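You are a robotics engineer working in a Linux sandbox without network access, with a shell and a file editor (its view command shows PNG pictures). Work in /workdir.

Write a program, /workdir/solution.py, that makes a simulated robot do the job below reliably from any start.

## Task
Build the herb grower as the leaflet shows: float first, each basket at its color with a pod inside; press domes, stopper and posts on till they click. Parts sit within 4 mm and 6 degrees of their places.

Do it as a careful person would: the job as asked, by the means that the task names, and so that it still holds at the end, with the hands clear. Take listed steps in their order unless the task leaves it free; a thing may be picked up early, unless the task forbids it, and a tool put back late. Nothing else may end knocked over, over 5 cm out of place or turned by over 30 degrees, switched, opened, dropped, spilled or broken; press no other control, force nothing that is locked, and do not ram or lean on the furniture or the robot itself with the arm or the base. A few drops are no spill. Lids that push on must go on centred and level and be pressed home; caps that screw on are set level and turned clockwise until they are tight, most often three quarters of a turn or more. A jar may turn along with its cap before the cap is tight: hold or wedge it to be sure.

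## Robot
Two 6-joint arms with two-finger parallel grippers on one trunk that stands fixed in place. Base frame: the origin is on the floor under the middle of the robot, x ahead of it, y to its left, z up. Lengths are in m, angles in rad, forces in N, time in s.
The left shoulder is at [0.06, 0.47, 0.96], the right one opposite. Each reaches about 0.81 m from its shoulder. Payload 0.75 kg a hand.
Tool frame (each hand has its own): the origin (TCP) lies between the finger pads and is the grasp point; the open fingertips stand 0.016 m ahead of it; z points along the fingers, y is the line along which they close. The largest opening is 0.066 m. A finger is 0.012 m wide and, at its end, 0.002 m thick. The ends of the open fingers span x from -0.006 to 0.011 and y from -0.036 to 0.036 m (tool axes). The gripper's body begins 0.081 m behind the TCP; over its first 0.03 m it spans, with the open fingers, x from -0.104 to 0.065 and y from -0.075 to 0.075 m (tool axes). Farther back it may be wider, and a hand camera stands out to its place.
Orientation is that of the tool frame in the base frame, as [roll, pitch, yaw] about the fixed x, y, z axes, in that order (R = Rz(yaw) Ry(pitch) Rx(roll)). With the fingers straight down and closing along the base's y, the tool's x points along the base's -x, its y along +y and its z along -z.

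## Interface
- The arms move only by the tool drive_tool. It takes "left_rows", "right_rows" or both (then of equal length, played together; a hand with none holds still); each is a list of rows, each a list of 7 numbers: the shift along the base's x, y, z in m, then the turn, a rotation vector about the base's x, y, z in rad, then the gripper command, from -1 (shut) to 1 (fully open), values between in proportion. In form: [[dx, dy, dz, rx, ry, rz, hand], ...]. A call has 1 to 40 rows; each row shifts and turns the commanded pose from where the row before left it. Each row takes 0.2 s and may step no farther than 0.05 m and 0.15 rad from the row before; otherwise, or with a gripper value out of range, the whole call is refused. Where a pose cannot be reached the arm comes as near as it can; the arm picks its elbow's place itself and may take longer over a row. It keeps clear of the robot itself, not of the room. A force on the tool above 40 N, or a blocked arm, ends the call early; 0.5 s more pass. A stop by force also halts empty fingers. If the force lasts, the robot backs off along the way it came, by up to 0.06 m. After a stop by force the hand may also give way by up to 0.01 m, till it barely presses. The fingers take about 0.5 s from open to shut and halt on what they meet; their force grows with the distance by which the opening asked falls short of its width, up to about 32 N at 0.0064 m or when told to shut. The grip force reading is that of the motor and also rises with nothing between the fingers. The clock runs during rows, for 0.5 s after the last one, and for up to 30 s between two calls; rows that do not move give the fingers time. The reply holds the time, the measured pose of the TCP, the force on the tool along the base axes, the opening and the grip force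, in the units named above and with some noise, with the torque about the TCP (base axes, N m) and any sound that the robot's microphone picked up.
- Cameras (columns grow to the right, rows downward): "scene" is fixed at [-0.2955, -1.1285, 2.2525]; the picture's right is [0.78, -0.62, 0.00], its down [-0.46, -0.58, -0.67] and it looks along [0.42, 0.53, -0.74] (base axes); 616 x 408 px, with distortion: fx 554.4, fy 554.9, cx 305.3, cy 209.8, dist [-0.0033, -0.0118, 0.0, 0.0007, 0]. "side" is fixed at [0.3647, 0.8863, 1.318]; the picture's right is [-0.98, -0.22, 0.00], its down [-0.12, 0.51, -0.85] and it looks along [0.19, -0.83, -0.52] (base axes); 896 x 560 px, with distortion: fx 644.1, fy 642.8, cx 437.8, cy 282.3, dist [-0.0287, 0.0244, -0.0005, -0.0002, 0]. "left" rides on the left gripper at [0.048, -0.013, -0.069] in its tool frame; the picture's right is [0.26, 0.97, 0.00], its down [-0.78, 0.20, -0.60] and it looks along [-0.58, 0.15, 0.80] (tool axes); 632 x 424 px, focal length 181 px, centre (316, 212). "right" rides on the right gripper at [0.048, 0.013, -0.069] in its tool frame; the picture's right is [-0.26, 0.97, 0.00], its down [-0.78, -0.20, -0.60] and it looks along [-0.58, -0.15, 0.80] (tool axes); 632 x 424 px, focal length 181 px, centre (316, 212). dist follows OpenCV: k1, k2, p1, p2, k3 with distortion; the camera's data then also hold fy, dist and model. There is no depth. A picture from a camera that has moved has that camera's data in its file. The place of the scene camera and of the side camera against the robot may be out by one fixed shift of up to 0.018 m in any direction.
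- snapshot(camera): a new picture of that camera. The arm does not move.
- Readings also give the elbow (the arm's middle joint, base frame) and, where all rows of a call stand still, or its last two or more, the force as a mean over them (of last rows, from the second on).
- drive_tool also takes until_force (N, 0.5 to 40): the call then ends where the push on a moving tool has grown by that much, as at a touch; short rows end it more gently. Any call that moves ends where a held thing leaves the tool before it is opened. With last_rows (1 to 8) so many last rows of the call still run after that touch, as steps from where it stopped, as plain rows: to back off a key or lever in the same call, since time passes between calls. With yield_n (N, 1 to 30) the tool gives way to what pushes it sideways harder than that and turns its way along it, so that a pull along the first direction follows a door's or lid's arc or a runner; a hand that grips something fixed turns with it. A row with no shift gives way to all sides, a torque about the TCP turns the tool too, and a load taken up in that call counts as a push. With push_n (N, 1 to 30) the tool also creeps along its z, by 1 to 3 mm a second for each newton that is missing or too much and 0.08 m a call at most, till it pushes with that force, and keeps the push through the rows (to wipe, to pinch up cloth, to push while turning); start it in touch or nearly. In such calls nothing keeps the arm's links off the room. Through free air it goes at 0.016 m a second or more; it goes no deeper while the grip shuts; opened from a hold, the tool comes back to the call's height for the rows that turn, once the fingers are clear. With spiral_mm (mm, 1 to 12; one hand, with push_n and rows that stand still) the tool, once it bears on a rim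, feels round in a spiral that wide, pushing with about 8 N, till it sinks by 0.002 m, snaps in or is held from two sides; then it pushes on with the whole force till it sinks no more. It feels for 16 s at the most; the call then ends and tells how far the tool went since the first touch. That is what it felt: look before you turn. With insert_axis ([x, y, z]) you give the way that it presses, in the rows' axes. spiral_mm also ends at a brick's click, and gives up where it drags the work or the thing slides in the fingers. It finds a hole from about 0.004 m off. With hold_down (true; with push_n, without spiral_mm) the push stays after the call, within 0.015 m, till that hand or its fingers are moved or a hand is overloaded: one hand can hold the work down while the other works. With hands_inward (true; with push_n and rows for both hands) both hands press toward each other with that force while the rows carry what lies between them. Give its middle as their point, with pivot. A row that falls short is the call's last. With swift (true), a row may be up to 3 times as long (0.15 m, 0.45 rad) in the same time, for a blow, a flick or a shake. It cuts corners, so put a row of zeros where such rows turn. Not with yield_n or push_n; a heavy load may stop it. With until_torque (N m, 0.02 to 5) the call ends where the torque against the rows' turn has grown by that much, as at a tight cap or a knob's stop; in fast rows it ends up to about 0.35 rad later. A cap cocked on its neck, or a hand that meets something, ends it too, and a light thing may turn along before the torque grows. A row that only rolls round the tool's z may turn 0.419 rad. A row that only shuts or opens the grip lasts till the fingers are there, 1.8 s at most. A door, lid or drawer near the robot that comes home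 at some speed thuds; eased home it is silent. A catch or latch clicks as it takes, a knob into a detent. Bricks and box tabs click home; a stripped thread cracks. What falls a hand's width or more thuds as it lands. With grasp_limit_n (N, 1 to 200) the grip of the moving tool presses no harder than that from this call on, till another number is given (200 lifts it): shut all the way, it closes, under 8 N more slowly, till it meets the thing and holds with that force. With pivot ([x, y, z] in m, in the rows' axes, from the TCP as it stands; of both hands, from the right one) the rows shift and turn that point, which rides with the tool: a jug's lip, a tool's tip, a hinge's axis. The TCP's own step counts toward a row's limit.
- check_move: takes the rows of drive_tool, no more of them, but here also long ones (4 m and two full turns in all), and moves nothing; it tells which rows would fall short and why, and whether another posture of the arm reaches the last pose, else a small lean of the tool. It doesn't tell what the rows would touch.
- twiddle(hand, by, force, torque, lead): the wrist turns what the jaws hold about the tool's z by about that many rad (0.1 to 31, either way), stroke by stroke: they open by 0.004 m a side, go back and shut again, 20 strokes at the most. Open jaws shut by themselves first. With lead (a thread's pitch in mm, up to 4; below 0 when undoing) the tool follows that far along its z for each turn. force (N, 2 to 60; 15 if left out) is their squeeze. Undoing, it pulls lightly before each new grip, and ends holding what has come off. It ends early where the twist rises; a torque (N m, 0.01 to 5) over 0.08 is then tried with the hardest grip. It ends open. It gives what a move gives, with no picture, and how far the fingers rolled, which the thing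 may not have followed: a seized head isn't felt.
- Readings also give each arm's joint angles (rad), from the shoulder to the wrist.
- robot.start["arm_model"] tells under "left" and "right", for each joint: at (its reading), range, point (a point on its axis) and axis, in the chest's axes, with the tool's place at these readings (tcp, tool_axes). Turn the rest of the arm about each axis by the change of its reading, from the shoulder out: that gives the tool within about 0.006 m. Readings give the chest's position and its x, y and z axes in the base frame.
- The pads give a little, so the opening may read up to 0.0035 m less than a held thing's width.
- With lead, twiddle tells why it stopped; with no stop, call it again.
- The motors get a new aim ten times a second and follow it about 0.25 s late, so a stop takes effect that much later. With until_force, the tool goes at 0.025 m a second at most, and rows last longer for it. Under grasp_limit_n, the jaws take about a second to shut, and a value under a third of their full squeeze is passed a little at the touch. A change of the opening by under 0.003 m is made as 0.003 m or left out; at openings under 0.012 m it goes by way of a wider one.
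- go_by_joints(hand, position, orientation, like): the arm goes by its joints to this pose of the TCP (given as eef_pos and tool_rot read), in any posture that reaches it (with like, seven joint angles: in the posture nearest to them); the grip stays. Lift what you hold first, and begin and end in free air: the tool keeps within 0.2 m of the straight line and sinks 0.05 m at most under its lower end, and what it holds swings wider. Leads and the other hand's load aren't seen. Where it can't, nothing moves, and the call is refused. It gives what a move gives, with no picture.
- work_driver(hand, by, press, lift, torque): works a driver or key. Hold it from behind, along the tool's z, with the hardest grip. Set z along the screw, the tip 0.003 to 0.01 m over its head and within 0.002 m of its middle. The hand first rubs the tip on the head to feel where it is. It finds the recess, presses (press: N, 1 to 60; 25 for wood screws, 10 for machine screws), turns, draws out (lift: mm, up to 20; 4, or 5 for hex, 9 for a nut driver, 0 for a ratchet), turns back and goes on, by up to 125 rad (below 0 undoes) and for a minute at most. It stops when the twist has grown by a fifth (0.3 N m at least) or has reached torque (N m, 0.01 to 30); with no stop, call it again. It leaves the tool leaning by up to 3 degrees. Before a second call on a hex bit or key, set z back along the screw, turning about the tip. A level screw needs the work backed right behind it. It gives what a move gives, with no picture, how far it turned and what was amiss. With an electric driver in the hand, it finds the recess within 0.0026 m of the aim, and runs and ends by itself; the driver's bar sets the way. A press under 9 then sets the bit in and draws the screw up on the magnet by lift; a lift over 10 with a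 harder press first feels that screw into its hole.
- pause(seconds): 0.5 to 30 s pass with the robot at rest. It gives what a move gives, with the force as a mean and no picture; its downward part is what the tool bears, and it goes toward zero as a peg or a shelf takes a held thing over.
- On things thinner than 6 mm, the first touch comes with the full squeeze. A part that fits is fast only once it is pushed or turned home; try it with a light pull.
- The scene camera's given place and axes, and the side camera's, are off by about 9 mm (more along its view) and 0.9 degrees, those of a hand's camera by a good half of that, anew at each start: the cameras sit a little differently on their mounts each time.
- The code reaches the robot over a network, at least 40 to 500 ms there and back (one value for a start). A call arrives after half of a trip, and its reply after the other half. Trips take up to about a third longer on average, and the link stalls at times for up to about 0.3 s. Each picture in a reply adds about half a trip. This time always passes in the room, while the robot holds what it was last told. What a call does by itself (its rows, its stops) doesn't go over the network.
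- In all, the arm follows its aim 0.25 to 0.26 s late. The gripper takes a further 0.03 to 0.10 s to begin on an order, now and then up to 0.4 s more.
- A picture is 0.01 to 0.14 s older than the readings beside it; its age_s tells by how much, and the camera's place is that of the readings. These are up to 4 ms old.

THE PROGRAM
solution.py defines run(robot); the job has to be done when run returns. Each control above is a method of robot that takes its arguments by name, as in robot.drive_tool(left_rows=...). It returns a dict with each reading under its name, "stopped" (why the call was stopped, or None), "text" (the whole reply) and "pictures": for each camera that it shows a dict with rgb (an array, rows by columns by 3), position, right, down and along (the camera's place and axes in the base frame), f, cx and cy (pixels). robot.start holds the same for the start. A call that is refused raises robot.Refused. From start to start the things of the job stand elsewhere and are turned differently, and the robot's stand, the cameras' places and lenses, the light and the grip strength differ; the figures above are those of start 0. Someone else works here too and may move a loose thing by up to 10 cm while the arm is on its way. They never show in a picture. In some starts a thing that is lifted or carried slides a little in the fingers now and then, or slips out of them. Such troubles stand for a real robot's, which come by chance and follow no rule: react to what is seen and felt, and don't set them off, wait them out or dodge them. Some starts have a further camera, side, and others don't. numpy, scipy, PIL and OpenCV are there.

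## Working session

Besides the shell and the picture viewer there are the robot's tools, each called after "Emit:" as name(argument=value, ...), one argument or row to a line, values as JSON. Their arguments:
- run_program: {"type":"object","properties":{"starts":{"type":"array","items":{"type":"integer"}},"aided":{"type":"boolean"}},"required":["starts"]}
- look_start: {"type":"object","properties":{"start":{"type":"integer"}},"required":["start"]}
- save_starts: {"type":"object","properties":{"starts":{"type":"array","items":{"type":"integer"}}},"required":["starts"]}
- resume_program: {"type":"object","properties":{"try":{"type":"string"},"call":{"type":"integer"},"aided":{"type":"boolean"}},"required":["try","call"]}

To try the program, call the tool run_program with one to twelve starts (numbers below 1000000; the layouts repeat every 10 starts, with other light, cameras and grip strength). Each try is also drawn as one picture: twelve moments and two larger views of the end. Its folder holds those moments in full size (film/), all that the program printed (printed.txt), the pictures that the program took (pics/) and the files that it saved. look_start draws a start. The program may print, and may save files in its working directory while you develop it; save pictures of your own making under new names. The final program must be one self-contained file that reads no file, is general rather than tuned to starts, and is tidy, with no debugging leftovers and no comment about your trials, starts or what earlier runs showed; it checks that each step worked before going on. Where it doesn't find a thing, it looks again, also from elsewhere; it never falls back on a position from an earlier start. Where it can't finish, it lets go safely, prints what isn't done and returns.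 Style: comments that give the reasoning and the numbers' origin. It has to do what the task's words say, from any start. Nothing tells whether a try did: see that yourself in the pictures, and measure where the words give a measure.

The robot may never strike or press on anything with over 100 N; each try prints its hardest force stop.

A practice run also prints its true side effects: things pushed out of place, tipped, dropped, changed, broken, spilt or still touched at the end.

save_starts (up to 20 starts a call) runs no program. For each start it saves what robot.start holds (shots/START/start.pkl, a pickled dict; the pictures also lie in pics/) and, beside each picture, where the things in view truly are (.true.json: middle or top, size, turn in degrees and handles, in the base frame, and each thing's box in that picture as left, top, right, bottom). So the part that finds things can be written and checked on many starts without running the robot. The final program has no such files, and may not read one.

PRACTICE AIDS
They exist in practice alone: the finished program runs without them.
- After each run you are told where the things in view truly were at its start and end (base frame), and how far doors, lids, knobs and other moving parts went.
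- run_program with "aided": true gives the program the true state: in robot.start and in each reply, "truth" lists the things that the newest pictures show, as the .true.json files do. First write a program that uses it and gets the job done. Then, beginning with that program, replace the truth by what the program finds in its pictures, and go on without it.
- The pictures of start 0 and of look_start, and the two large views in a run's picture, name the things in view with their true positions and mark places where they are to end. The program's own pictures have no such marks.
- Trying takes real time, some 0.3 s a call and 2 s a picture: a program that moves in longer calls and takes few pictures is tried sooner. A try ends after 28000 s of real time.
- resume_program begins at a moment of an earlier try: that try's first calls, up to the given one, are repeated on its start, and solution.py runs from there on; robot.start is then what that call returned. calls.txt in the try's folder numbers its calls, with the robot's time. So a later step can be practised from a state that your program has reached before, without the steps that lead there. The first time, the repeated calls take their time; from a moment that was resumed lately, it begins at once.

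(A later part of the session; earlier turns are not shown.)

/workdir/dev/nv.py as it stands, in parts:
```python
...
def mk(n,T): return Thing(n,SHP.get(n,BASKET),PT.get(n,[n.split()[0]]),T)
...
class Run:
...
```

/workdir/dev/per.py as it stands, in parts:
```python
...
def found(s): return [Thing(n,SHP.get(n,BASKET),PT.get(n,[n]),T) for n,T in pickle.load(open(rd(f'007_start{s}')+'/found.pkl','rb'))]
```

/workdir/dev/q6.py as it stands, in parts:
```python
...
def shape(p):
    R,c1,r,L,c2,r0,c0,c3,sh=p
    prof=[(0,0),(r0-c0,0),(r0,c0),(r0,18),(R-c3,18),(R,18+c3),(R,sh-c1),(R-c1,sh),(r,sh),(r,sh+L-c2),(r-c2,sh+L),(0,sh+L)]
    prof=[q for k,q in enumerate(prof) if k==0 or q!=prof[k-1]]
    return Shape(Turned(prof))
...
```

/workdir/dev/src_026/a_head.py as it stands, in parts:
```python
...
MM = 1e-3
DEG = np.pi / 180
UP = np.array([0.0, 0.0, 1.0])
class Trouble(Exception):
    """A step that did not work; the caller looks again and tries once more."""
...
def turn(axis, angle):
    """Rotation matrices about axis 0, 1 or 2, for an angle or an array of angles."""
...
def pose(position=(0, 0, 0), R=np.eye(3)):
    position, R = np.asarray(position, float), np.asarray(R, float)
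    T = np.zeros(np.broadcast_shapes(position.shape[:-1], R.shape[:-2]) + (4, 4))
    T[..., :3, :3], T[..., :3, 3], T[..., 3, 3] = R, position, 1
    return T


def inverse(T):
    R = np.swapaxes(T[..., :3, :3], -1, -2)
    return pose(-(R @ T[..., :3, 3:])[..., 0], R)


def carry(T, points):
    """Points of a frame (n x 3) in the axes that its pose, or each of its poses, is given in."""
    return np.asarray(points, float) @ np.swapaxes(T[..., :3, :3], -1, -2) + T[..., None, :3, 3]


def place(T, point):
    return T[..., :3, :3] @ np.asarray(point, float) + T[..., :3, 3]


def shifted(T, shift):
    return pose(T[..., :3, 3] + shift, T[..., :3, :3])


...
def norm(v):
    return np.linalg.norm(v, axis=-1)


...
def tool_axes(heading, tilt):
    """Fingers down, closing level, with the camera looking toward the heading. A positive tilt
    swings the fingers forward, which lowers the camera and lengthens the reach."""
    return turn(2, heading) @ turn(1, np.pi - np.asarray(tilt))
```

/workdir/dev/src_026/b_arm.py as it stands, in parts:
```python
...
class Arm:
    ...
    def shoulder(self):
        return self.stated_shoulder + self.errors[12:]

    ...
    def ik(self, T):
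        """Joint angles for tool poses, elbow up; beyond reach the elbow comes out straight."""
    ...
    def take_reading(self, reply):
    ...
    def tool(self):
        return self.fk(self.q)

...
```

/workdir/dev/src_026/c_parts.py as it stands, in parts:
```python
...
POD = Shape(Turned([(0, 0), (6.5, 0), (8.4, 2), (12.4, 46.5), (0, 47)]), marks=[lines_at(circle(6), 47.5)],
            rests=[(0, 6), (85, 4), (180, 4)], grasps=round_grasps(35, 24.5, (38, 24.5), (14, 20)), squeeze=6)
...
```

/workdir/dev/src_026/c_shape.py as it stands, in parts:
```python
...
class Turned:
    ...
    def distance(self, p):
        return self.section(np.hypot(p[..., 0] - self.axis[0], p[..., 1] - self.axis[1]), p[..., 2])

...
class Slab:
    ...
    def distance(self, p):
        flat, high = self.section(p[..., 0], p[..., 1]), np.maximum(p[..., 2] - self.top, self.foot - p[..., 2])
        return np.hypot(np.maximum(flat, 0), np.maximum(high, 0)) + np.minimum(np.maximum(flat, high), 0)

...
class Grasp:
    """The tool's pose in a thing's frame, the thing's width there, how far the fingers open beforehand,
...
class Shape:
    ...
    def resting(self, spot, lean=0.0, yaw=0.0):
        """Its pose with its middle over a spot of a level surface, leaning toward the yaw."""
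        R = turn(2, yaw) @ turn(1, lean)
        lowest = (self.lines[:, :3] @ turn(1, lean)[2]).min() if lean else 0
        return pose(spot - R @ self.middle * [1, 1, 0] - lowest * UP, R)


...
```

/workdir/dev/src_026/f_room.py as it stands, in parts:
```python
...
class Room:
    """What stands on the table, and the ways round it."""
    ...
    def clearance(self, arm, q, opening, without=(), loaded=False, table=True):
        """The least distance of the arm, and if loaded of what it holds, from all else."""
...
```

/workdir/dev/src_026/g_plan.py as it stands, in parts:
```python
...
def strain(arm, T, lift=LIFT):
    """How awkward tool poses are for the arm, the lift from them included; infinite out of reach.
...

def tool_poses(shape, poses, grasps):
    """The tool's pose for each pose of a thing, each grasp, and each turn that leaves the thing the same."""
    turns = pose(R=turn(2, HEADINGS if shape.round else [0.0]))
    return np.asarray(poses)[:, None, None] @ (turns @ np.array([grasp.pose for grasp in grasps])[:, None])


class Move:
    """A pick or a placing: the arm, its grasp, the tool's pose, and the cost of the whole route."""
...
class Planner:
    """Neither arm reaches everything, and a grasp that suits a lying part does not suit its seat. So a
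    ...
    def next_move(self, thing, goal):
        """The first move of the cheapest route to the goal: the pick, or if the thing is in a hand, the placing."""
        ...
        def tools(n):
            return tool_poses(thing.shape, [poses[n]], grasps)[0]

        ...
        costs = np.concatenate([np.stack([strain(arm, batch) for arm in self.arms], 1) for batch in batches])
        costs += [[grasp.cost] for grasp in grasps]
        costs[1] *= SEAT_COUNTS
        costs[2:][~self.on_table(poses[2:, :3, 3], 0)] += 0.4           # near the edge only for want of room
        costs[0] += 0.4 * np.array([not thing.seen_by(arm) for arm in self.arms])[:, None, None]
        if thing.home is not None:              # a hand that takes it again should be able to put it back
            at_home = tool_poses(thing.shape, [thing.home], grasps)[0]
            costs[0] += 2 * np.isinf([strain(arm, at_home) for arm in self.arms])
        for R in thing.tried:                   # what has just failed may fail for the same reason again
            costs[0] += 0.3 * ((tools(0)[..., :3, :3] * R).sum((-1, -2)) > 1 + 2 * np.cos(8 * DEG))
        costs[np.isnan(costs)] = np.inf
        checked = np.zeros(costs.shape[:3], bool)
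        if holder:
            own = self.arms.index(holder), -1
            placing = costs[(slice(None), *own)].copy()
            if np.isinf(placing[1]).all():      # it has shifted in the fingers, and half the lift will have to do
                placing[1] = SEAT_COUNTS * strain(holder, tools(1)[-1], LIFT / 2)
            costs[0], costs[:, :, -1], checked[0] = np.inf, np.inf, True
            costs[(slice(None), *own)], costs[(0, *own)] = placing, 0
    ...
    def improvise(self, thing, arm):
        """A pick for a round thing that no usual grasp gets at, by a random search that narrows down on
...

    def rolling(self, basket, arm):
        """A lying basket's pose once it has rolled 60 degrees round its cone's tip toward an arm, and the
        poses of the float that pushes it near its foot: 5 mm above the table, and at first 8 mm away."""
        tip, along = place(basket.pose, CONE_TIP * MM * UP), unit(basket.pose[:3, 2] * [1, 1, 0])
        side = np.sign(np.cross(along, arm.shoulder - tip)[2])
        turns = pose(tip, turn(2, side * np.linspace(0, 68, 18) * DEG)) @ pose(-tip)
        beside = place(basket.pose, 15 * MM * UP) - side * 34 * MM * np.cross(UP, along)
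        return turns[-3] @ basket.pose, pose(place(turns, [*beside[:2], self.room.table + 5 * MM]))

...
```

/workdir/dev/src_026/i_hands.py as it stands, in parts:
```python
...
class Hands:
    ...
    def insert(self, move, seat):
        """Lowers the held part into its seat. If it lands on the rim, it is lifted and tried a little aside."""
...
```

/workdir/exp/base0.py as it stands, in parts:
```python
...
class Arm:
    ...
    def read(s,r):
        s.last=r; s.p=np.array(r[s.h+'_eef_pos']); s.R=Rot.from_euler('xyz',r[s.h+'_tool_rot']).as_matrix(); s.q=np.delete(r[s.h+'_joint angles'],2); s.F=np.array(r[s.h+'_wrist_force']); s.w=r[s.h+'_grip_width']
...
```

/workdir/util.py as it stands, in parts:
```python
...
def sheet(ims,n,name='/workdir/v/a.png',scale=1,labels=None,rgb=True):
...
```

```bash
cd /workdir/dev && cat > wedge.py <<'E'
from nv import *
r=Run('025_start451'); arm=r.arms['right']; arm.errors=np.zeros(15); r.arms['left'].errors=np.zeros(15)
def scene(mid,yaw):
    room=Room(); tray=mk('small tray',pose([0.571,-0.255,0.74])); big=mk('large tray',pose([0.571,0.375,0.74]))
    T=POD.resting(np.array([0,0,0.748]),85*DEG,yaw*DEG); T[:2,3]+=np.array(mid)-place(T,POD.middle)[:2]
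    pod=mk('pod',T)
    room.things=[tray,big,pod]+[mk('dome',pose([x,-0.21,0.748])) for x in (0.457,0.533,0.609,0.685)]+[mk('pod',pose([0.609,-0.277,0.748]))]
    return room,pod
if __name__=='__main__':
  for yaw in (-16,0,16):
    room,pod=scene((0.447,-0.310),yaw); print('yaw',yaw,'mid',pod.middle*1000,'axis',pod.pose[:3,2]*100,'own clearance',room.distance(carry(pod.pose,POD.skin)+2*MM*UP,[pod]).min()*1000)
    P=Planner(room,[r.arms['left'],arm])
    for k in range(2):
        t=time.time(); m=P.improvise(pod,arm)
        if not m: print('none'); continue
        hs=np.array([0.5,5,10,20,30,35,40,45,55])*MM
        print(round(time.time()-t,1),'s tcp',m.tool[:3,3]*1000,'z',m.tool[:3,2]*100,'y',m.tool[:3,1]*100,'open',m.grasp.opening*1000)
        print('   up  ',room.clearance(arm,arm.ik(shifted(m.tool,hs[:,None]*UP)),m.grasp.opening)*1000)
        print('   back',room.clearance(arm,arm.ik(shifted(m.tool,-hs[:,None]*m.tool[:3,2])),m.grasp.opening)*1000)
E
python wedge.py; cd ..; python - <<'E'
import cv2,numpy as np,util
ims=[]
for n,(u,v) in ((581,(312,106)),(583,(312,106)),(573,(312,106)),(570,(250,60)),(774,(312,106)),(770,(312,106))):
    im=cv2.imread(f'runs/026_start471/pics/{n}_right.png'); c=cv2.getRectSubPix(im,(200,170),(u,max(v,85))); ims.append((255*(c/255.)**.7).astype(np.uint8))
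util.sheet(ims,3,'v/a.png',2.5,[581,583,573,570,774,770],rgb=False)
E
```

```text
yaw -16 mid [ 447.  -310.   758.2] axis [ 95.8 -27.5   8.7] own clearance 1.86932744429414
improvise pod [  43.    1.   -1.   10.   62.    0. -100.   51.] -0.6
2.7 s tcp [ 464.4 -316.   770.2] z [   0.    0. -100.] y [-30.8 -95.1  -0. ] open 51.00000000000001
   up   [-0.6 -0.6  1.5  4.9  7.4  8.6  9.6 11.2 18.3]
   back [-0.6 -0.6  1.5  4.9  7.4  8.6  9.6 11.2 18.3]
improvise pod [43.  3.  1. 10. 44.  0. 61. 48.] -0.8
2.6 s tcp [ 468.7 -316.8  769.9] z [   0.    0. -100.] y [28.8 95.8  0. ] open 48.0
   up   [-0.8 -0.8  1.1  4.3  6.3  7.1  7.7  9.4 17. ]
   back [-0.8 -0.8  1.1  4.3  6.3  7.1  7.7  9.4 17. ]
yaw 0 mid [ 447.  -310.   758.2] axis [99.6  0.   8.7] own clearance 1.86932744429414
improvise pod [36. -0.  1. 11.  7.  0.  7. 60.] -0.6
2.7 s tcp [ 459.6 -310.8  770.3] z [   0.    0. -100.] y [ -0.3 100.    0. ] open 60.0
   up   [-0.6 -0.6  1.5  4.8  7.3  8.6  9.6 11.2 18.3]
   back [-0.6 -0.6  1.5  4.8  7.3  8.6  9.6 11.2 18.3]
improvise pod [37. -1.  1. 11.  1.  0.  2. 60.] -0.6
2.7 s tcp [ 459.5 -310.7  770.3] z [   0.    0. -100.] y [  0.2 100.    0. ] open 60.0
   up   [-0.6 -0.6  1.5  5.   7.4  8.6  9.5 11.2 18.3]
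   back [-0.6 -0.6  1.5  5.   7.4  8.6  9.5 11.2 18.3]
yaw 16 mid [ 447.  -310.   758.2] axis [95.8 27.5  8.7] own clearance 1.0
improvise pod [ 20.   6.   0.   9. -23.  11. -43.  66.] -1.0
2.8 s tcp [ 448.  -308.3  767.8] z [ 17.   -7.  -98.3] y [-34.6  93.  -12.6] open 66.0
   up   [-1.  -0.8 -0.1  3.1  5.4  6.5  7.7 10.6 19. ]
   back [-1.  -1.5  0.5  3.4  4.9  5.8  6.5  8.3 16.2]
improvise pod [ 20.   6.   1.   9. -23.  11. -44.  66.] -0.9
2.8 s tcp [ 448.  -308.9  767.8] z [ 17.2  -7.1 -98.3] y [-35.3  92.7 -12.9] open 66.0
   up   [-0.9 -0.5  0.1  3.2  5.5  6.6  7.9 10.7 19.2]
   back [-0.9 -1.3  0.5  3.5  5.3  6.2  6.9  8.6 16.4]
```

View /workdir/v/a.png

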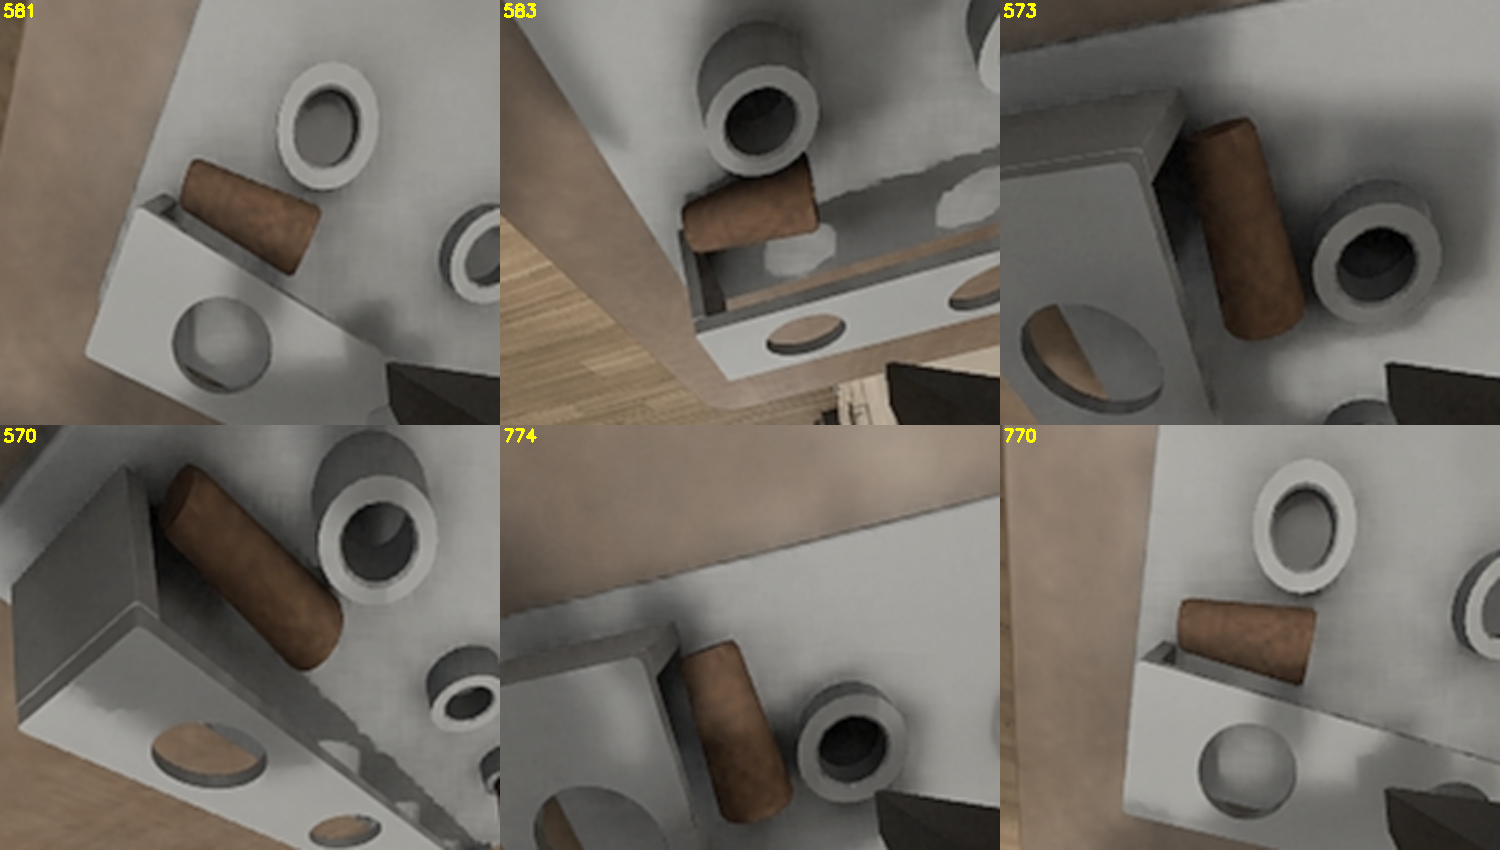

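```bash
cd /workdir && sed -n '/def improvise/,/def pick/p' src/g_plan.py | grep -n '#dev'; cd dev && cat > wedge2.py <<'E'
from wedge import *
def improvise(self, thing, arm, axial, avoid=()):
    outward = np.arctan2(*(thing.middle - arm.shoulder)[1::-1]) / DEG
    low = np.array([5, -1, -1.5, 9, outward - HW, 0, -100, 20])
    high = np.array([thing.shape.height / MM - 4, 6, 1.5, 16, outward + HW, 65, 100, 66])
    x = self.chance.uniform(low, high, (20000, 8))
    for narrowing in 0.08 * 0.85 ** np.arange(14):
        x[:, 7] = np.round(x[:, 7] / 3) * 3
        R = tool_axes(x[:, 4] * DEG, x[:, 5] * DEG) @ turn(2, x[:, 6] * DEG)
        T = pose(carry(thing.pose, x[:, :1] * MM * UP) - (R @ x[:, 1:4, None])[..., 0] * MM, R)
        skew, awkward = np.abs(R[:, :, 1] @ thing.pose[:3, 2]), strain(arm, T)
        room = np.full(len(x), -np.inf)
        for opening in np.unique(x[:, 7]):
            some = np.isfinite(awkward) & (skew < 0.45) & (x[:, 7] == opening)
            if some.any():
                out = -T[some,:3,2] if axial else UP
                a=[self.room.clearance(arm, arm.ik(shifted(T[some], height * out)), opening * MM) for height in (0.5 * MM, 20 * MM, 40*MM)]
                a+=[self.room.clearance(arm, arm.ik(shifted(T[some], 0.5*MM * UP)), w * MM,[thing]) for w in np.arange(opening-12,16,-12)]
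                room[some] = np.min(a, axis=0) / MM
        best = np.argsort(awkward + 3 * skew + 0.5 * x[:, 3] - np.minimum(room, 3.5))[:60]
        T, room, opening = T[best[0]], room[best[0]], x[best[0], 7] * MM; xb=x[best[0]]
        scatter = self.chance.normal(size=(1500, 8)) * (high - low) * narrowing
        x = np.clip(np.vstack([x[best], np.repeat(x[best], 25, 0) + scatter]), low, high)
    return xb,T,room
for HW in (45,110):
 for yaw in (0,10):
  room,pod=scene((0.447,-0.310),yaw); P=Planner(room,[r.arms['left'],arm])
  for axial in (0,1):
    t=time.time(); xb,T,rm=improvise(P,pod,arm,axial); print('HW',HW,'yaw',yaw,'axial',axial,round(time.time()-t),'s',xb,'room',round(rm,1),'z',T[:3,2]*100,'y',T[:3,1]*100,flush=True)
E
python wedge2.py; grep -h "improvise" ../runs/0{15,17,18,19,20,21,23,24,25}_*/out.txt | wc -l; grep -H "improvise" ../runs/0{19,20,21,23,24,25}_*/out.txt | cut -c9-120 | head -30
```

```text
25:        say('improvise', thing.name, x[0].round(0), round(room, 1))  #dev
HW 45 yaw 0 axial 0 8 s [ 30.7   5.4   0.5   9.  -15.6   0.  -15.6  45. ] room -3.6 z [   0.   -0. -100.] y [ -0. 100.  -0.]
HW 45 yaw 0 axial 1 9 s [ 30.7   4.8   0.7   9.  -14.2   0.  -14.2  57. ] room -3.6 z [   0.   -0. -100.] y [ -0. 100.  -0.]
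HW 45 yaw 10 axial 0 8 s [ 30.8   4.8   0.7   9.  -20.9   0.  -31.   63. ] room -3.7 z [   0.   -0. -100.] y [-17.6  98.4  -0. ]
HW 45 yaw 10 axial 1 9 s [32.7  2.1  0.8  9.  58.1  0.6 48.  63. ] room -3.7 z [   0.5    0.9 -100. ] y [-17.6  98.4   0.8]
HW 110 yaw 0 axial 0 5 s [  9.1   2.2  -0.8  13.3 -87.5  29.6 -85.3  21. ] room 0.5 z [  2.1 -49.4 -86.9] y [  4.4  86.9 -49.3]
HW 110 yaw 0 axial 1 5 s [ 11.3   4.3   0.   13.  -87.5  27.8  94.3  21. ] room 1.1 z [  2.  -46.6 -88.5] y [ -3.7 -88.5  46.5]
HW 110 yaw 10 axial 0 5 s [ 18.1  -0.9  -1.5  10.8 -86.1  30.7 -92.8  21. ] room -1.2 z [  3.5 -51.  -86. ] y [-10.8  85.3 -51. ]
HW 110 yaw 10 axial 1 5 s [ 16.7  -1.    0.1  12.  -84.8  30.6 -91.6  21. ] room 0.4 z [  4.6 -50.7 -86.1] y [-10.5  85.4 -50.9]
42
019_start340/out.txt:744 improvise yellow basket [27.  6.  0. 12. 18. 43. 47. 45.] 3.7
019_start349/out.txt:720 improvise yellow basket [ 53.   3.  -1.  10.  -7.  50. -27.  66.] 3.7
020_start350/out.txt:750 improvise yellow basket [26.  6.  0. 12. 17. 42. 47. 42.] 3.6
020_start356/out.txt:2100 improvise dome [ 5.  6.  1. 16. 46. 46.  0. 45.] -1.5
020_start356/out.txt:2160 improvise dome [ 5.  6. -1. 10. 46. 51. -0. 57.] -5.1
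020_start356/out.txt:2160 improvise dome [ 28.   6.   1.  12. -37.   5.  -1.  21.] -inf
020_start356/out.txt:2185 improvise dome [ 5.  5.  0. 13. 44. 51. -0. 48.] -5.0
020_start356/out.txt:2185 improvise dome [ 25.   2.  -1.  11. -43.   4. -40.  27.] -inf
020_start359/out.txt:954 improvise yellow basket [ 54.   4.  -0.  11.  -7.  52. -29.  57.] 3.6
020_start359/out.txt:980 improvise yellow basket [ 54.   5.  -1.   9.  -4.  50. -26.  60.] 3.6
021_start380/out.txt:728 improvise yellow basket [27.  6.  0. 12. 17. 42. 46. 45.] 3.5
021_start389/out.txt:674 improvise yellow basket [ 54.   3.  -1.  12.  -7.  50. -30.  63.] 4.2
021_start389/out.txt:1244 improvise pod [  5.  -1.  -1.   9.  -6.   6. -67.  54.] -7.0
021_start389/out.txt:1244 improvise pod [38.  4. -0.  9. 97. 31. 90. 54.] -5.6
023_start410/out.txt:706 improvise yellow basket [26.  6. -0. 12. 18. 42. 48. 42.] 3.8
023_start419/out.txt:691 improvise yellow basket [ 54.   3.   1.  11.  -9.  52. -30.  63.] 3.7
024_start430/out.txt:724 improvise yellow basket [25.  6. -0. 13. 20. 42. 47. 42.] 4.0
024_start439/out.txt:786 improvise yellow basket [ 54.   5.   1.  10.  -7.  53. -29.  60.] 3.6
025_start450/out.txt:746 improvise yellow basket [27.  6.  0. 11. 18. 43. 46. 45.] 3.6
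025_start456/out.txt:2641 improvise post [12.  1. -2.  9. -0.  0. -4. 66.] -1.2
025_start459/out.txt:766 improvise yellow basket [ 54.   2.  -1.  10.  -5.  50. -25.  66.] 3.9
```

```bash
cd /workdir && python - <<'E'
import sys; sys.path.insert(0,'dev'); from ed import *
s=open('src/g_plan.py').read()
a=s.index('    def improvise(self'); b=s.index('    def rolling(self')
s=s[:a]+'''    def elbow_room(self, arm, T, opening, thing):
        """The hand's least clearance as it comes down to tool poses, and as it shuts there: wide open
        fingers may well fit on either side of a rim that then keeps them from the thing."""
        down = [self.room.clearance(arm, arm.ik(shifted(T, height * MM * UP)), opening) for height in (0.5, 20, 40)]
        shutting = [self.room.clearance(arm, arm.ik(shifted(T, 0.5 * MM * UP)), width, [thing])
                    for width in np.arange(opening - 12 * MM, 16 * MM, -12 * MM)]
        return np.min(down + shutting, axis=0)

    def improvise(self, thing, arm, swing):
        """A pick for a round thing that no usual grasp gets at, and the hand's clearance in it, by a random
        search that narrows down on the best. The hand heads within swing degrees of the way from its shoulder.
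        The fingers may stand askew to the thing's axis, since they square it as they close."""
        outward = np.arctan2(*(thing.middle - arm.shoulder)[1::-1]) / DEG
        # A height on the axis, where that lies in the tool frame, heading, tilt, roll, and the opening.
        # The axis stays midway between the fingers, or the first to touch would roll the thing out of reach.
        low = np.array([5, -1, -1.5, 9, outward - swing, 0, -100, 20])
        high = np.array([thing.shape.height / MM - 4, 6, 1.5, 16, outward + swing, 65, 100, 66])
        x = self.chance.uniform(low, high, (20000, 8))
        for narrowing in 0.08 * 0.85 ** np.arange(14):
            x[:, 7] = np.round(x[:, 7] / 3) * 3
            R = tool_axes(x[:, 4] * DEG, x[:, 5] * DEG) @ turn(2, x[:, 6] * DEG)
            T = pose(carry(thing.pose, x[:, :1] * MM * UP) - (R @ x[:, 1:4, None])[..., 0] * MM, R)
            skew, awkward = np.abs(R[:, :, 1] @ thing.pose[:3, 2]), strain(arm, T) + repeating(thing, T)
            room = np.full(len(x), -np.inf)
            for opening in np.unique(x[:, 7]):
                some = np.isfinite(awkward) & (skew < 0.45) & (x[:, 7] == opening)
                if some.any():
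                    room[some] = self.elbow_room(arm, T[some], opening * MM, thing)
            best = np.argsort(awkward + 3 * skew + 0.5 * x[:, 3] - np.minimum(room / MM, 3.5))[:60]
            T, room, opening = T[best[0]], room[best[0]], x[best[0], 7] * MM
            scatter = self.chance.normal(size=(1500, 8)) * (high - low) * narrowing
            x = np.clip(np.vstack([x[best], np.repeat(x[best], 25, 0) + scatter]), low, high)
        say('improvise', thing.name, x[0].round(0), round(room / MM, 1))  #dev
        return Move(arm, Grasp(inverse(thing.pose) @ T, None, opening), T, 10, False), room

    def pick(self, thing, goal):
        try:
            return self.next_move(thing, goal)
        except Trouble:
            if not thing.shape.round:
                raise
        # A far thing needs a hand that leans outward, and one beside the rack a hand that leans sideways.
        # The soft arm gives way by 2 mm where a finger brushes something.
        best, most = None, -2 * MM
        for arm in sorted(self.arms, key=lambda arm: norm(arm.shoulder - thing.middle)):
            for swing in (45, 120):
                move, room = self.improvise(thing, arm, swing)
                if room > 2 * MM:
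                    return move
                if room > most:
                    best, most = move, room
        if not best:
            raise Trouble(f"no hand can get at the {thing.name}")
        return best

'''+s[b:]
old='''        for R in thing.tried:                   # what has just failed may fail for the same reason again
            costs[0] += 0.3 * ((tools(0)[..., :3, :3] * R).sum((-1, -2)) > 1 + 2 * np.cos(8 * DEG))
'''
assert old in s
s=s.replace(old,'''        costs[0] += repeating(thing, tools(0))
''')
old='''def tool_poses(shape, poses, grasps):'''
s=s.replace(old,'''def repeating(thing, T):
    """The cost of tool poses within 8 degrees of tries that have just failed, and may fail for the same reason."""
    return sum(0.3 * ((T[..., :3, :3] * R).sum((-1, -2)) > 1 + 2 * np.cos(8 * DEG)) for R in thing.tried)


'''+old)
s=s.replace('elbow_room','finger_room')
open('src/g_plan.py','w').write(s)
E
./build.sh; grep -n "improvise(" src/*.py; cd dev; cat > wedge3.py <<'E'
from wedge import *
def say(*a): pass
import nv; nv.say=say
rng=np.random.default_rng(int(sys.argv[1])); n=0
goal=pose([0.45,0.1,0.80])
cases=[((0.447,-0.310),8)] if sys.argv[1]=='0' else []
while n<14:
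    mid,yaw=cases.pop() if cases else ((rng.uniform(.42,.72),rng.uniform(-.335,-.22)),rng.uniform(-180,180))
    room,pod=scene(mid,yaw)
    if room.distance(carry(pod.pose,POD.skin)+3*MM*UP,[pod]).min()<0: continue
    n+=1; P=Planner(room,[r.arms['left'],arm]); t=time.time()
    try:
        m=P.pick(pod,goal); kind='usual' if m.grasp.width else 'impro'
        res=f'{kind} room {P.finger_room(m.arm,m.tool[None],m.grasp.opening,pod)[0]*1000:.1f} open {m.grasp.opening*1000:.0f} z {m.tool[:3,2]*100}'
    except Trouble as e: res=str(e)
    print(np.round((np.array(mid)-[.571,-.255])*1000),round(yaw),res,round(time.time()-t),'s',flush=True)
E
nproc; (python wedge3.py 0 > /tmp/w0.txt 2>&1 &) ; timeout 200 python wedge3.py 1 > /tmp/w1.txt 2>&1; cat /tmp/w0.txt /tmp/w1.txt
```

```text
2727 solution.py
src/g_plan.py:143:    def improvise(self, thing, arm, swing):
src/g_plan.py:181:                move, room = self.improvise(thing, arm, swing)
2
[-124.  -55.] 8 impro room 0.6 open 21 z [ -2.4 -56.8 -82.3] 14 s
[ 40. -49.] -165 impro room -0.3 open 24 z [ 35.2 -40.7 -84.3] 15 s
[-146.   14.] 149 usual room 5.3 open 36 z [ 60.4 -36.8 -70.7] 1 s
[31.  4.] 16 usual room -3.8 open 31 z [ 44.9 -37.5 -81.1] 1 s
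[106. -76.] 83 impro room -0.6 open 24 z [ 28.8 -18.1 -94. ] 11 s
[ 65. -20.] -68 impro room 0.5 open 27 z [ 14.1 -11.4 -98.3] 14 s
[-79.  21.] -159 usual room 4.5 open 31 z [ -8.1  -3.1 -99.6] 1 s
[-50. -63.] -18 usual room -3.5 open 36 z [-16.5   5.3 -98.5] 1 s
[ 88. -53.] -161 impro room -0.6 open 21 z [ 38.4 -32.7 -86.3] 16 s
[-30. -57.] -147 impro room 0.4 open 21 z [  9.6 -22.3 -97. ] 13 s
[ -2. -19.] 103 usual room 0.9 open 36 z [ 12.8 -55.9 -81.9] 1 s
[129. -67.] 82 usual room -2.5 open 36 z [ 45.4 -24.7 -85.6] 1 s
[-139.    4.] 41 usual room 1.8 open 36 z [ 23.4 -13.9 -96.2] 1 s
[-142.    3.] -174 usual room 1.5 open 36 z [ 59.3 -14.  -79.3] 1 s
[-143.    7.] 14 usual room 4.5 open 31 z [  8.5   2.1 -99.6] 1 s
[-15. -65.] -35 impro room 0.5 open 24 z [ 21.4 -38.3 -89.9] 15 s
[-68. -62.] 169 impro room -1.9 open 24 z [ -4.  -60.3 -79.7] 15 s
[  4. -67.] 44 impro room 1.2 open 30 z [ 41.3 -22.8 -88.1] 15 s
[  2. -21.] 91 usual room 1.2 open 36 z [ 23.2 -42.1 -87.7] 1 s
[ 85. -58.] 109 impro room -0.4 open 24 z [ 19.1 -21.5 -95.8] 13 s
[-94. -71.] 128 usual room -2.5 open 36 z [ 14.1 -52.7 -83.8] 1 s
[-69. -79.] 52 no hand can get at the pod 16 s
[-86.  -6.] 110 usual room 0.4 open 36 z [  0.9 -60.9 -79.3] 1 s
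[-77.   8.] -104 usual room 1.2 open 36 z [-11.6  46.6 -87.7] 1 s
[ 98. -73.] 117 impro room 1.7 open 30 z [ 20.9 -21.6 -95.4] 10 s
[ 56. -59.] -37 no hand can get at the pod 15 s
[-149.  -50.] -28 usual room 3.9 open 31 z [ 30.1 -16.3 -94. ] 1 s
[67. -5.] -25 usual room -3.7 open 36 z [ 18.5  20.  -96.2] 1 s
```

```bash
cd /workdir && python - <<'E'
s=open('src/g_plan.py').read()
a=s.index('    def pick(self, thing, goal)'); b=s.index('    def rolling(self')
s=s[:a]+'''    def pick(self, thing, goal):
        """A usual grasp if there is one; but once three tries have failed on a lying thing, every other
        one is improvised. The arm is soft, so a finger may brush something by 2 mm."""
        try:
            usual_move = self.next_move(thing, goal)
        except Trouble:
            if not thing.shape.round:
                raise
            usual_move = None
        stubborn = thing.shape.round and abs(thing.pose[2, 2]) < 0.5 and len(thing.tried) in range(3, 14, 2)
        if stubborn or not usual_move:
            for arm in sorted(self.arms, key=lambda arm: norm(arm.shoulder - thing.middle)):
                # A far thing needs a hand that leans outward, and one beside the rack a hand that leans sideways.
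                tries = [self.improvise(thing, arm, 45)]
                if tries[0][1] < 2 * MM:
                    tries.append(self.improvise(thing, arm, 120))
                move, room = max(tries, key=lambda found: found[1])
                if room > -2 * MM:
                    return move
        if not usual_move:
            raise Trouble(f"no hand can get at the {thing.name}")
        return usual_move

'''+s[b:]
open('src/g_plan.py','w').write(s)
E
./build.sh; (python dev/fake2.py 20 22 > /tmp/f0.txt 2>&1 &); python dev/fake2.py 29 27 > /tmp/f1.txt 2>&1; sleep 8; tail -n 8 /tmp/f0.txt /tmp/f1.txt | cut -c1-200; grep -h -i "improvise" /tmp/f0.txt /tmp/f1.txt out.txt 2>/dev/null | head; sed -n 1,12p dev/fake2.py | cut -c1-200
```

```text
2730 solution.py
==> /tmp/f0.txt <==
15 pull? worst inf 1.12 [-60.  60.   0.   0.   0.   0.]
45 pull? worst 1.12 1.12 [-0. -0.  0.  0.  0.  0.]
644 improvise yellow basket [37.  5.  1. 12. 13. 45. 43. 60.] 3.6
14 pull? worst inf 3.74 [-100.   20.    0.    0.    0.   30.]
56 pull? worst 3.74 3.74 [-0. -0.  0.  0.  0.  0.]
20 sim 2075 cpu 47
22 sim 1301 cpu 24

==> /tmp/f1.txt <==
612 improvise yellow basket [  8.   0.   0.  12. -83.  64. -30.  36.] -inf
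612 TROUBLE no hand can get at the yellow basket
621 improvise yellow basket [ 54.   6.  -1.   9.  -2.  54. -20.  51.] -1.6
621 improvise yellow basket [  6.   1.  -1.   9.   4.  30. -39.  21.] -6.8
1249 TROUBLE the dome does not click
17 pull? worst 2.1 0.88 [-40.  20.   0.   0.   0.   0.]
29 sim 2059 cpu 95
27 sim 2063 cpu 39
644 improvise yellow basket [37.  5.  1. 12. 13. 45. 43. 60.] 3.6
586 improvise yellow basket [  6.   2.   1.  10.   3.  31. -40.  24.] -6.6
586 improvise yellow basket [  5.   4.  -1.   9.   7.  30. -36.  21.] -6.8
586 improvise yellow basket [ 52.   6.   1.  12. -44.   5.  -1.  21.] -inf
586 improvise yellow basket [42.  1.  1. 12. 17.  3. 76. 48.] -inf
595 improvise yellow basket [  5.   4.  -0.   9.   8.  31. -34.  24.] -6.8
595 improvise yellow basket [  5.   4.   0.   9.   7.  31. -35.  24.] -6.7
595 improvise yellow basket [ 26.   5.   0.  11. -61.   3. -53.  66.] -inf
595 improvise yellow basket [ 40.   4.   0.  16. -93.  10.   3.  54.] -inf
603 improvise yellow basket [  5.   3.   1.   9.   4.  30. -40.  24.] -6.6
# kinematic stand-in with blind vision stubs: catches plain bugs in planning/handling. usage: fake2.py 20 21 ..
import sys,os,pickle,numpy as np,time
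sys.path.insert(0,'/workdir/dev')
from fake import *
D='/tmp/f'+sys.argv[1]; os.makedirs(D,exist_ok=True); os.chdir(D)
for k in('pose','norm','UP','MM','DEG','lean_of'): globals()[k]=G[k]
def go(s):
    r=R(f'/workdir/runs/007_start{s}'); F=pickle.load(open(f'/workdir/runs/007_start{s}/found.pkl','rb')); G['_D'].clear()
    for p in r.start['pictures'].values(): p['rgb']=np.zeros((424,632,3),np.uint8)
    def stock(j):
        by={}
        for n,T in F: by.setdefault(n,[]).append(T)
```

```bash
cd /workdir/dev && cat > impro.py <<'E'
from nv import *
import nv,re
nv.say=lambda *a:None
def quiet(*a): pass
old={}; src=open('src_026/g_plan.py').read(); OLD=dict(vars(nv)); OLD['say']=lambda *a:print('   old',*a[2:]); exec(src,OLD)
for run in sys.argv[1:]:
    r=Run(run); t=[float(l.split()[0]) for l in open(r.d+'/out.txt') if 'improvise yellow' in l][0]
    n=[n for n in r.N if n['t']<=t+0.6][-1]; room=Room(); room.table=n['table']; room.things=[mk(*x) for x in n['room']]
    b=[x for x in room.things if x.name=='yellow basket'][0]
    for x in n['things']:
        if x[0]=='yellow basket': b.pose=x[1]
    arm=r.arms['right']; arm.take_reading(r.P[n['k']]['read']); arms=[r.arms['left'],arm]
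    print(run,n['tag'][:30],b.middle*1000)
    for seed in range(2):
        P=OLD['Planner'](room,arms); P.chance=np.random.default_rng(seed); m=P.improvise(b,arm)
        P=Planner(room,arms); P.chance=np.random.default_rng(seed)
        if m:
            T=m.tool[None]; o=m.grasp.opening
            print('      parts',np.array([room.clearance(arm,arm.ik(shifted(T,h*MM*UP)),o)[0] for h in (.5,20,40)])*1000,np.array([room.clearance(arm,arm.ik(shifted(T,.5*MM*UP)),w,[b])[0] for w in np.arange(o-.012,.016,-.012)])*1000)
        m,rm=P.improvise(b,arm,45); print('   new',round(rm*1000,1),m.grasp.opening*1000,m.tool[:3,2]*100,flush=True)
E
(python impro.py 025_start459 024_start439 023_start419 > /tmp/i0.txt 2>&1 &); python impro.py 021_start389 020_start359 025_start450 > /tmp/i1.txt 2>&1; sleep 5; cat /tmp/i0.txt /tmp/i1.txt
```

```text
025_start459 inspect [ 756.9 -327.8  757.2]
   old [ 53.   4.  -0.  12.  -8.  50. -30.  66.] 3.9
      parts [ 3.9  7.4 17.2] [ 3.9  2.1 -1.6 -6.8]
   new 0.1 51.00000000000001 [ 79.7 -13.1 -59. ]
   old [ 53.   2.   0.   9.  -6.  51. -27.  66.] 3.7
      parts [ 3.7  4.  15.5] [ 1.8 -0.4 -2.6 -7.8]
   new -1.6 63.0 [ 77.   -8.8 -63.1]
024_start439 inspect [ 758.  -327.9  758.3]
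   old [ 49.   5.   0.  10.  -8.  52. -29.  66.] 3.8
      parts [ 3.8  4.5 15.2] [ 1.9 -0.6 -3.5 -8.6]
   new -2.8 39.0 [ 78.9  -6.4 -61.1]
   old [ 54.   3.   0.  10.  -6.  52. -28.  57.] 3.6
      parts [ 3.6  4.  14.6] [ 1.6 -1.2 -6.4]
   new 0.2 51.00000000000001 [ 76.9  -6.  -63.6]
023_start419 inspect [ 756.6 -329.1  757.8]
   old [ 51.   6.  -1.  11.  -8.  51. -30.  54.] 3.5
      parts [ 3.5  5.9 13.9] [ 1.7 -2.3 -7.6]
   new -6.6 21.0 [ 48.9   6.2 -87. ]
   old [ 54.   2.   1.   9.  -8.  52. -30.  63.] 3.6
      parts [ 3.7  3.6 13.7] [ 2.2 -0.3 -4.3]
   new -6.6 24.0 [ 49.    5.8 -87. ]
021_start389 inspect [ 757.4 -328.6  757.4]
   old [ 52.   5.  -1.  12.  -7.  53. -31.  60.] 3.7
      parts [ 3.7  3.7 14. ] [ 2.4 -0.2 -4.8]
   new -2.5 39.0 [ 79.6 -12.1 -59.3]
   old [ 54.   3.  -0.   9.  -5.  51. -27.  66.] 3.6
      parts [ 3.6  3.6 16. ] [ 3.6  1.9 -2.4 -7.1]
   new 0.6 63.0 [ 76.7 -13.8 -62.7]
020_start359 inspect [ 757.4 -327.9  757.3]
   old [ 53.   6.  -1.  12.  -7.  51. -31.  63.] 4.0
      parts [ 4.   7.5 18.3] [ 4.   3.4 -2.1]
   new 0.7 63.0 [ 78.5 -15.  -60.1]
   old [ 54.   3.   0.   9.  -6.  52. -28.  66.] 3.6
      parts [ 3.6  3.7 15.5] [ 3.6  1.1 -2.7 -7.6]
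   new -0.1 51.00000000000001 [ 76.8  -5.7 -63.8]
025_start450 measure [ 776.1 -340.6  760.5]
   old [27.  6.  0. 11. 18. 43. 46. 45.] 3.6
      parts [3.6 3.6 9.9] [3.6 1.5]
   new 3.6 60.0 [ 68.5  17.8 -70.6]
   old [25.  6. -1. 11. 19. 42. 46. 48.] 3.5
      parts [ 3.5  4.5 10.1] [3.5 0.1]
   new 3.5 51.00000000000001 [ 64.   21.4 -73.8]
```

```bash
cd /workdir && python - <<'E'
s=open('src/g_plan.py').read()
old='''        shutting = [self.room.clearance(arm, arm.ik(shifted(T, 0.5 * MM * UP)), width, [thing])
                    for width in np.arange(opening - 12 * MM, 16 * MM, -12 * MM)]
'''
assert old in s
s=s.replace(old,'''        shutting = [self.room.clearance(arm, arm.ik(shifted(T, 0.5 * MM * UP)), width, [thing], table=False)
                    for width in np.arange(2 * thing.shape.box[1, 0], opening, 12 * MM)]
''')
open('src/g_plan.py','w').write(s)
E
./build.sh; cd dev; sed -i "s/^            print('      parts'.*$/            pass/" impro.py
(python impro.py 025_start459 024_start439 023_start419 024_start430 > /tmp/i0.txt 2>&1; python wedge3.py 0 > /tmp/w0.txt 2>&1 &) & python impro.py 021_start389 020_start359 025_start450 023_start410 > /tmp/i1.txt 2>&1; timeout 200 python wedge3.py 1 > /tmp/w1.txt 2>&1; wait; grep -h -v "   old" /tmp/i0.txt /tmp/i1.txt; grep -h -v usual /tmp/w0.txt /tmp/w1.txt
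```

```text
2730 solution.py
025_start459 inspect [ 756.9 -327.8  757.2]
   new 2.4 54.0 [ 75.5  -6.7 -65.2]
   new 3.5 60.0 [ 74.5  -5.9 -66.4]
024_start439 inspect [ 758.  -327.9  758.3]
   new 3.6 54.0 [ 78.8 -13.7 -60. ]
   new 2.9 54.0 [ 78.9 -10.6 -60.5]
023_start419 inspect [ 756.6 -329.1  757.8]
   new 3.2 54.0 [ 77.6 -13.6 -61.6]
   new 3.2 63.0 [ 77.3 -11.  -62.5]
024_start430 measure [ 777.1 -340.6  758.4]
   new 3.6 45.0 [ 65.1  19.9 -73.3]
   new 3.5 45.0 [ 64.8  21.9 -73. ]
021_start389 inspect [ 757.4 -328.6  757.4]
   new 2.9 54.0 [ 76.9  -7.6 -63.4]
   new 2.7 63.0 [ 76.7  -8.5 -63.6]
020_start359 inspect [ 757.4 -327.9  757.3]
   new 4.0 57.0 [ 74.2  -7.  -66.7]
   new 3.6 60.0 [ 79.3  -8.6 -60.3]
025_start450 measure [ 776.1 -340.6  760.5]
   new 3.5 39.0 [ 61.   19.8 -76.8]
   new 3.7 45.0 [ 64.7  18.3 -74. ]
023_start410 measure [ 776.7 -341.5  758.9]
   new 3.7 42.0 [ 64.4  21.  -73.5]
   new 3.6 45.0 [ 64.   20.7 -74. ]
[-124.  -55.] 8 impro room 0.6 open 21 z [ -6.7 -57.  -81.9] 17 s
[ 40. -49.] -165 impro room -0.6 open 24 z [ 34.3 -40.9 -84.6] 19 s
[106. -76.] 83 impro room -0.6 open 24 z [ 29.5 -18.6 -93.7] 13 s
[ 65. -20.] -68 impro room 0.4 open 27 z [ 20.2  -9.9 -97.4] 14 s
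[ 88. -53.] -161 impro room -0.8 open 21 z [ 42.4 -31.  -85.1] 12 s
[-30. -57.] -147 impro room 0.2 open 21 z [  9.3 -21.1 -97.3] 12 s
[-15. -65.] -35 impro room 1.1 open 24 z [ 21.8 -37.9 -89.9] 16 s
[-68. -62.] 169 no hand can get at the pod 18 s
[  4. -67.] 44 impro room 0.8 open 27 z [ 24.1 -38.5 -89.1] 22 s
[ 85. -58.] 109 impro room -0.2 open 24 z [ 17.7 -21.5 -96.1] 13 s
[-69. -79.] 52 no hand can get at the pod 16 s
[ 98. -73.] 117 impro room 0.7 open 30 z [ 19.1 -18.3 -96.4] 9 s
[ 56. -59.] -37 no hand can get at the pod 15 s
```

```bash
cd /workdir && python - <<'E'
s=open('src/g_plan.py').read()
a=s.index('    def finger_room(self'); b=s.index('    def improvise(self')
s=s[:a]+'''    def finger_room(self, arm, T, opening, thing):
        """The hand's least clearance as it comes down to tool poses. The way to shut has to be free too:
        wide open fingers may well fit on either side of a rim that then keeps them from the thing."""
        heights = np.array([0.5, 20, 40]) * MM
        room = np.min([self.room.clearance(arm, arm.ik(shifted(T, height * UP)), opening) for height in heights], 0)
        for width in np.arange(2 * thing.shape.box[1, 0], opening, 12 * MM):
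            shutting = self.room.clearance(arm, arm.ik(shifted(T, heights[0] * UP)), width, [thing], table=False)
            room = np.where(shutting < 0, np.minimum(room, shutting), room)
        return room

'''+s[b:]
open('src/g_plan.py','w').write(s)
E
./build.sh; cd dev
(python impro.py 025_start459 024_start439 023_start419 > /tmp/i0.txt 2>&1 ) & python impro.py 021_start389 020_start359 025_start450 > /tmp/i1.txt 2>&1; wait; grep -h -v "   old" /tmp/i0.txt /tmp/i1.txt | tr '\n' ' '; echo; timeout 45 python wedge3.py 0 | head -2 & cd ..; python dev/fake2.py 29 | grep -E "improv|TROUBLE|sim|Error"; wait
```

```text
2732 solution.py
025_start459 inspect [ 756.9 -327.8  757.2]    new 3.5 57.0 [ 77.6 -11.9 -61.9]    new 3.5 66.0 [ 76.4  -8.3 -63.9] 024_start439 inspect [ 758.  -327.9  758.3]    new 3.7 60.0 [ 75.4 -12.1 -64.5]    new 3.6 57.0 [ 79.3  -9.6 -60.1] 023_start419 inspect [ 756.6 -329.1  757.8]    new 3.5 60.0 [ 79.1 -13.8 -59.6]    new 3.5 63.0 [ 74.3  -5.  -66.7] 021_start389 inspect [ 757.4 -328.6  757.4]    new 3.7 66.0 [ 75.   -7.8 -65.7]    new 3.6 66.0 [ 75.3  -5.5 -65.6] 020_start359 inspect [ 757.4 -327.9  757.3]    new 3.9 60.0 [ 76.7  -6.5 -63.8]    new 3.5 60.0 [ 78.5 -10.1 -61.2] 025_start450 measure [ 776.1 -340.6  760.5]    new 3.7 45.0 [ 64.3  21.5 -73.5]    new 3.5 45.0 [ 62.1  23.2 -74.9] 
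[-124.  -55.] 8 impro room 0.6 open 21 z [ -6.7 -57.  -81.9] 13 s
[ 40. -49.] -165 impro room -0.6 open 24 z [ 34.3 -40.9 -84.6] 16 s
586 improvise yellow basket [ 54.   6.  -1.  13.  -3.  52. -22.  66.] 3.9
29 sim 1874 cpu 43
Traceback (most recent call last):
  File "/workdir/dev/wedge3.py", line 16, in <module>
    print(np.round((np.array(mid)-[.571,-.255])*1000),round(yaw),res,round(time.time()-t),'s',flush=True)
    ~~~~~^^^^^^^^^^^^^^^^^^^^^^^^^^^^^^^^^^^^^^^^^^^^^^^^^^^^^^^^^^^^^^^^^^^^^^^^^^^^^^^^^^^^^^^^^^^^^^^^
BrokenPipeError: [Errno 32] Broken pipe
Exception ignored on flushing sys.stdout:
BrokenPipeError: [Errno 32] Broken pipe
```

Emit:
run_program(
  starts=[471,489],
  aided=true,
)

```text
start 471: the program ran to its end; ended at 2485 s after 1020 calls; force stops 0; side effects: none; picture: runs/027_start471/film.png
truly, at the start (base frame, m): stoneware trough middle [0.497, 0.064, 0.773], turned -37.0 degrees; level float middle [0.62, -0.147, 0.79], turned 109.0 degrees; planting deck middle [0.571, 0.437, 0.761], turned 0.0 degrees; green seed basket middle [0.609, -0.347, 0.781], turned -90.0 degrees; peat pod middle [0.412, -0.271, 0.771], turned -2.0 degrees; purple seed basket middle [0.457, -0.347, 0.781], turned -90.0 degrees; peat pod middle [0.496, -0.291, 0.771], turned -178.0 degrees; yellow seed basket middle [0.685, -0.347, 0.781], turned -90.0 degrees; peat pod middle [0.609, -0.277, 0.771], turned -90.0 degrees; red seed basket middle [0.533, -0.347, 0.781], turned -90.0 degrees; peat pod middle [0.724, -0.28, 0.771], turned 167.0 degrees; lamp bar middle [0.571, 0.33, 0.768], turned 0.0 degrees; humidity dome middle [0.457, -0.21, 0.764], turned -90.0 degrees; humidity dome middle [0.533, -0.21, 0.764], turned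 -90.0 degrees; humidity dome middle [0.609, -0.21, 0.764], turned -90.0 degrees; humidity dome middle [0.685, -0.21, 0.764], turned -90.0 degrees
truly, at the end (base frame, m): stoneware trough middle [0.475, 0.108, 0.773], turned 4.0 degrees; level float middle [0.576, 0.138, 0.79], turned 173.0 degrees; planting deck middle [0.475, 0.108, 0.807], turned 5.0 degrees; green seed basket middle [0.375, 0.107, 0.801], turned 104.0 degrees; peat pod middle [0.376, 0.108, 0.8], turned -173.0 degrees; purple seed basket middle [0.427, 0.111, 0.801], turned 104.0 degrees; peat pod middle [0.428, 0.111, 0.8], turned 5.0 degrees; yellow seed basket middle [0.479, 0.116, 0.801], turned -108.0 degrees; peat pod middle [0.478, 0.115, 0.8], turned 112.0 degrees; red seed basket middle [0.53, 0.12, 0.801], turned -149.0 degrees; peat pod middle [0.53, 0.12, 0.8], turned -79.0 degrees; lamp bar middle [0.476, 0.109, 0.938], turned 5.0 degrees; humidity dome middle [0.375, 0.107, 0.834], turned 91.0 degrees; humidity dome middle [0.427, 0.111, 0.834], turned 94.0 degrees; humidity dome middle [0.479, 0.116, 0.834], turned -146.0 degrees; humidity dome middle [0.53, 0.12, 0.834], turned -74.0 degrees

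start 489: the program ran to its end; ended at 2410 s after 1017 calls; force stops 0; side effects: none; picture: runs/027_start489/film.png
truly, at the start (base frame, m): stoneware trough middle [0.489, 0.088, 0.773], turned 44.0 degrees; level float middle [0.581, -0.145, 0.79], turned -80.0 degrees; planting deck middle [0.571, 0.437, 0.761], turned 0.0 degrees; green seed basket middle [0.602, -0.355, 0.781], turned -91.0 degrees; peat pod middle [0.451, -0.282, 0.771], turned -91.0 degrees; purple seed basket middle [0.45, -0.352, 0.781], turned -91.0 degrees; peat pod middle [0.527, -0.283, 0.771], turned -91.0 degrees; yellow seed basket middle [0.756, -0.324, 0.758], turned 139.0 degrees; peat pod middle [0.603, -0.285, 0.771], turned -91.0 degrees; red seed basket middle [0.526, -0.353, 0.781], turned -91.0 degrees; peat pod middle [0.714, -0.306, 0.771], turned 128.0 degrees; lamp bar middle [0.571, 0.33, 0.768], turned 0.0 degrees; humidity dome middle [0.467, -0.226, 0.764], turned 161.0 degrees; humidity dome middle [0.529, -0.216, 0.764], turned -91.0 degrees; humidity dome middle [0.605, -0.218, 0.764], turned -91.0 degrees; humidity dome middle [0.681, -0.219, 0.764], turned -91.0 degrees
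truly, at the end (base frame, m): stoneware trough middle [0.479, 0.107, 0.773], turned 31.0 degrees; level float middle [0.557, 0.18, 0.79], turned -22.0 degrees; planting deck middle [0.48, 0.107, 0.807], turned 31.0 degrees; green seed basket middle [0.39, 0.064, 0.801], turned -48.0 degrees; peat pod middle [0.39, 0.064, 0.8], turned -12.0 degrees; purple seed basket middle [0.435, 0.089, 0.801], turned 135.0 degrees; peat pod middle [0.434, 0.089, 0.8], turned 129.0 degrees; yellow seed basket middle [0.48, 0.117, 0.801], turned 139.0 degrees; peat pod middle [0.48, 0.116, 0.8], turned 123.0 degrees; red seed basket middle [0.523, 0.143, 0.801], turned -177.0 degrees; peat pod middle [0.524, 0.142, 0.8], turned 166.0 degrees; lamp bar middle [0.48, 0.107, 0.938], turned 31.0 degrees; humidity dome middle [0.39, 0.064, 0.834], turned -129.0 degrees; humidity dome middle [0.435, 0.089, 0.834], turned -172.0 degrees; humidity dome middle [0.48, 0.117, 0.834], turned 115.0 degrees; humidity dome middle [0.523, 0.143, 0.834], turned -36.0 degrees
```

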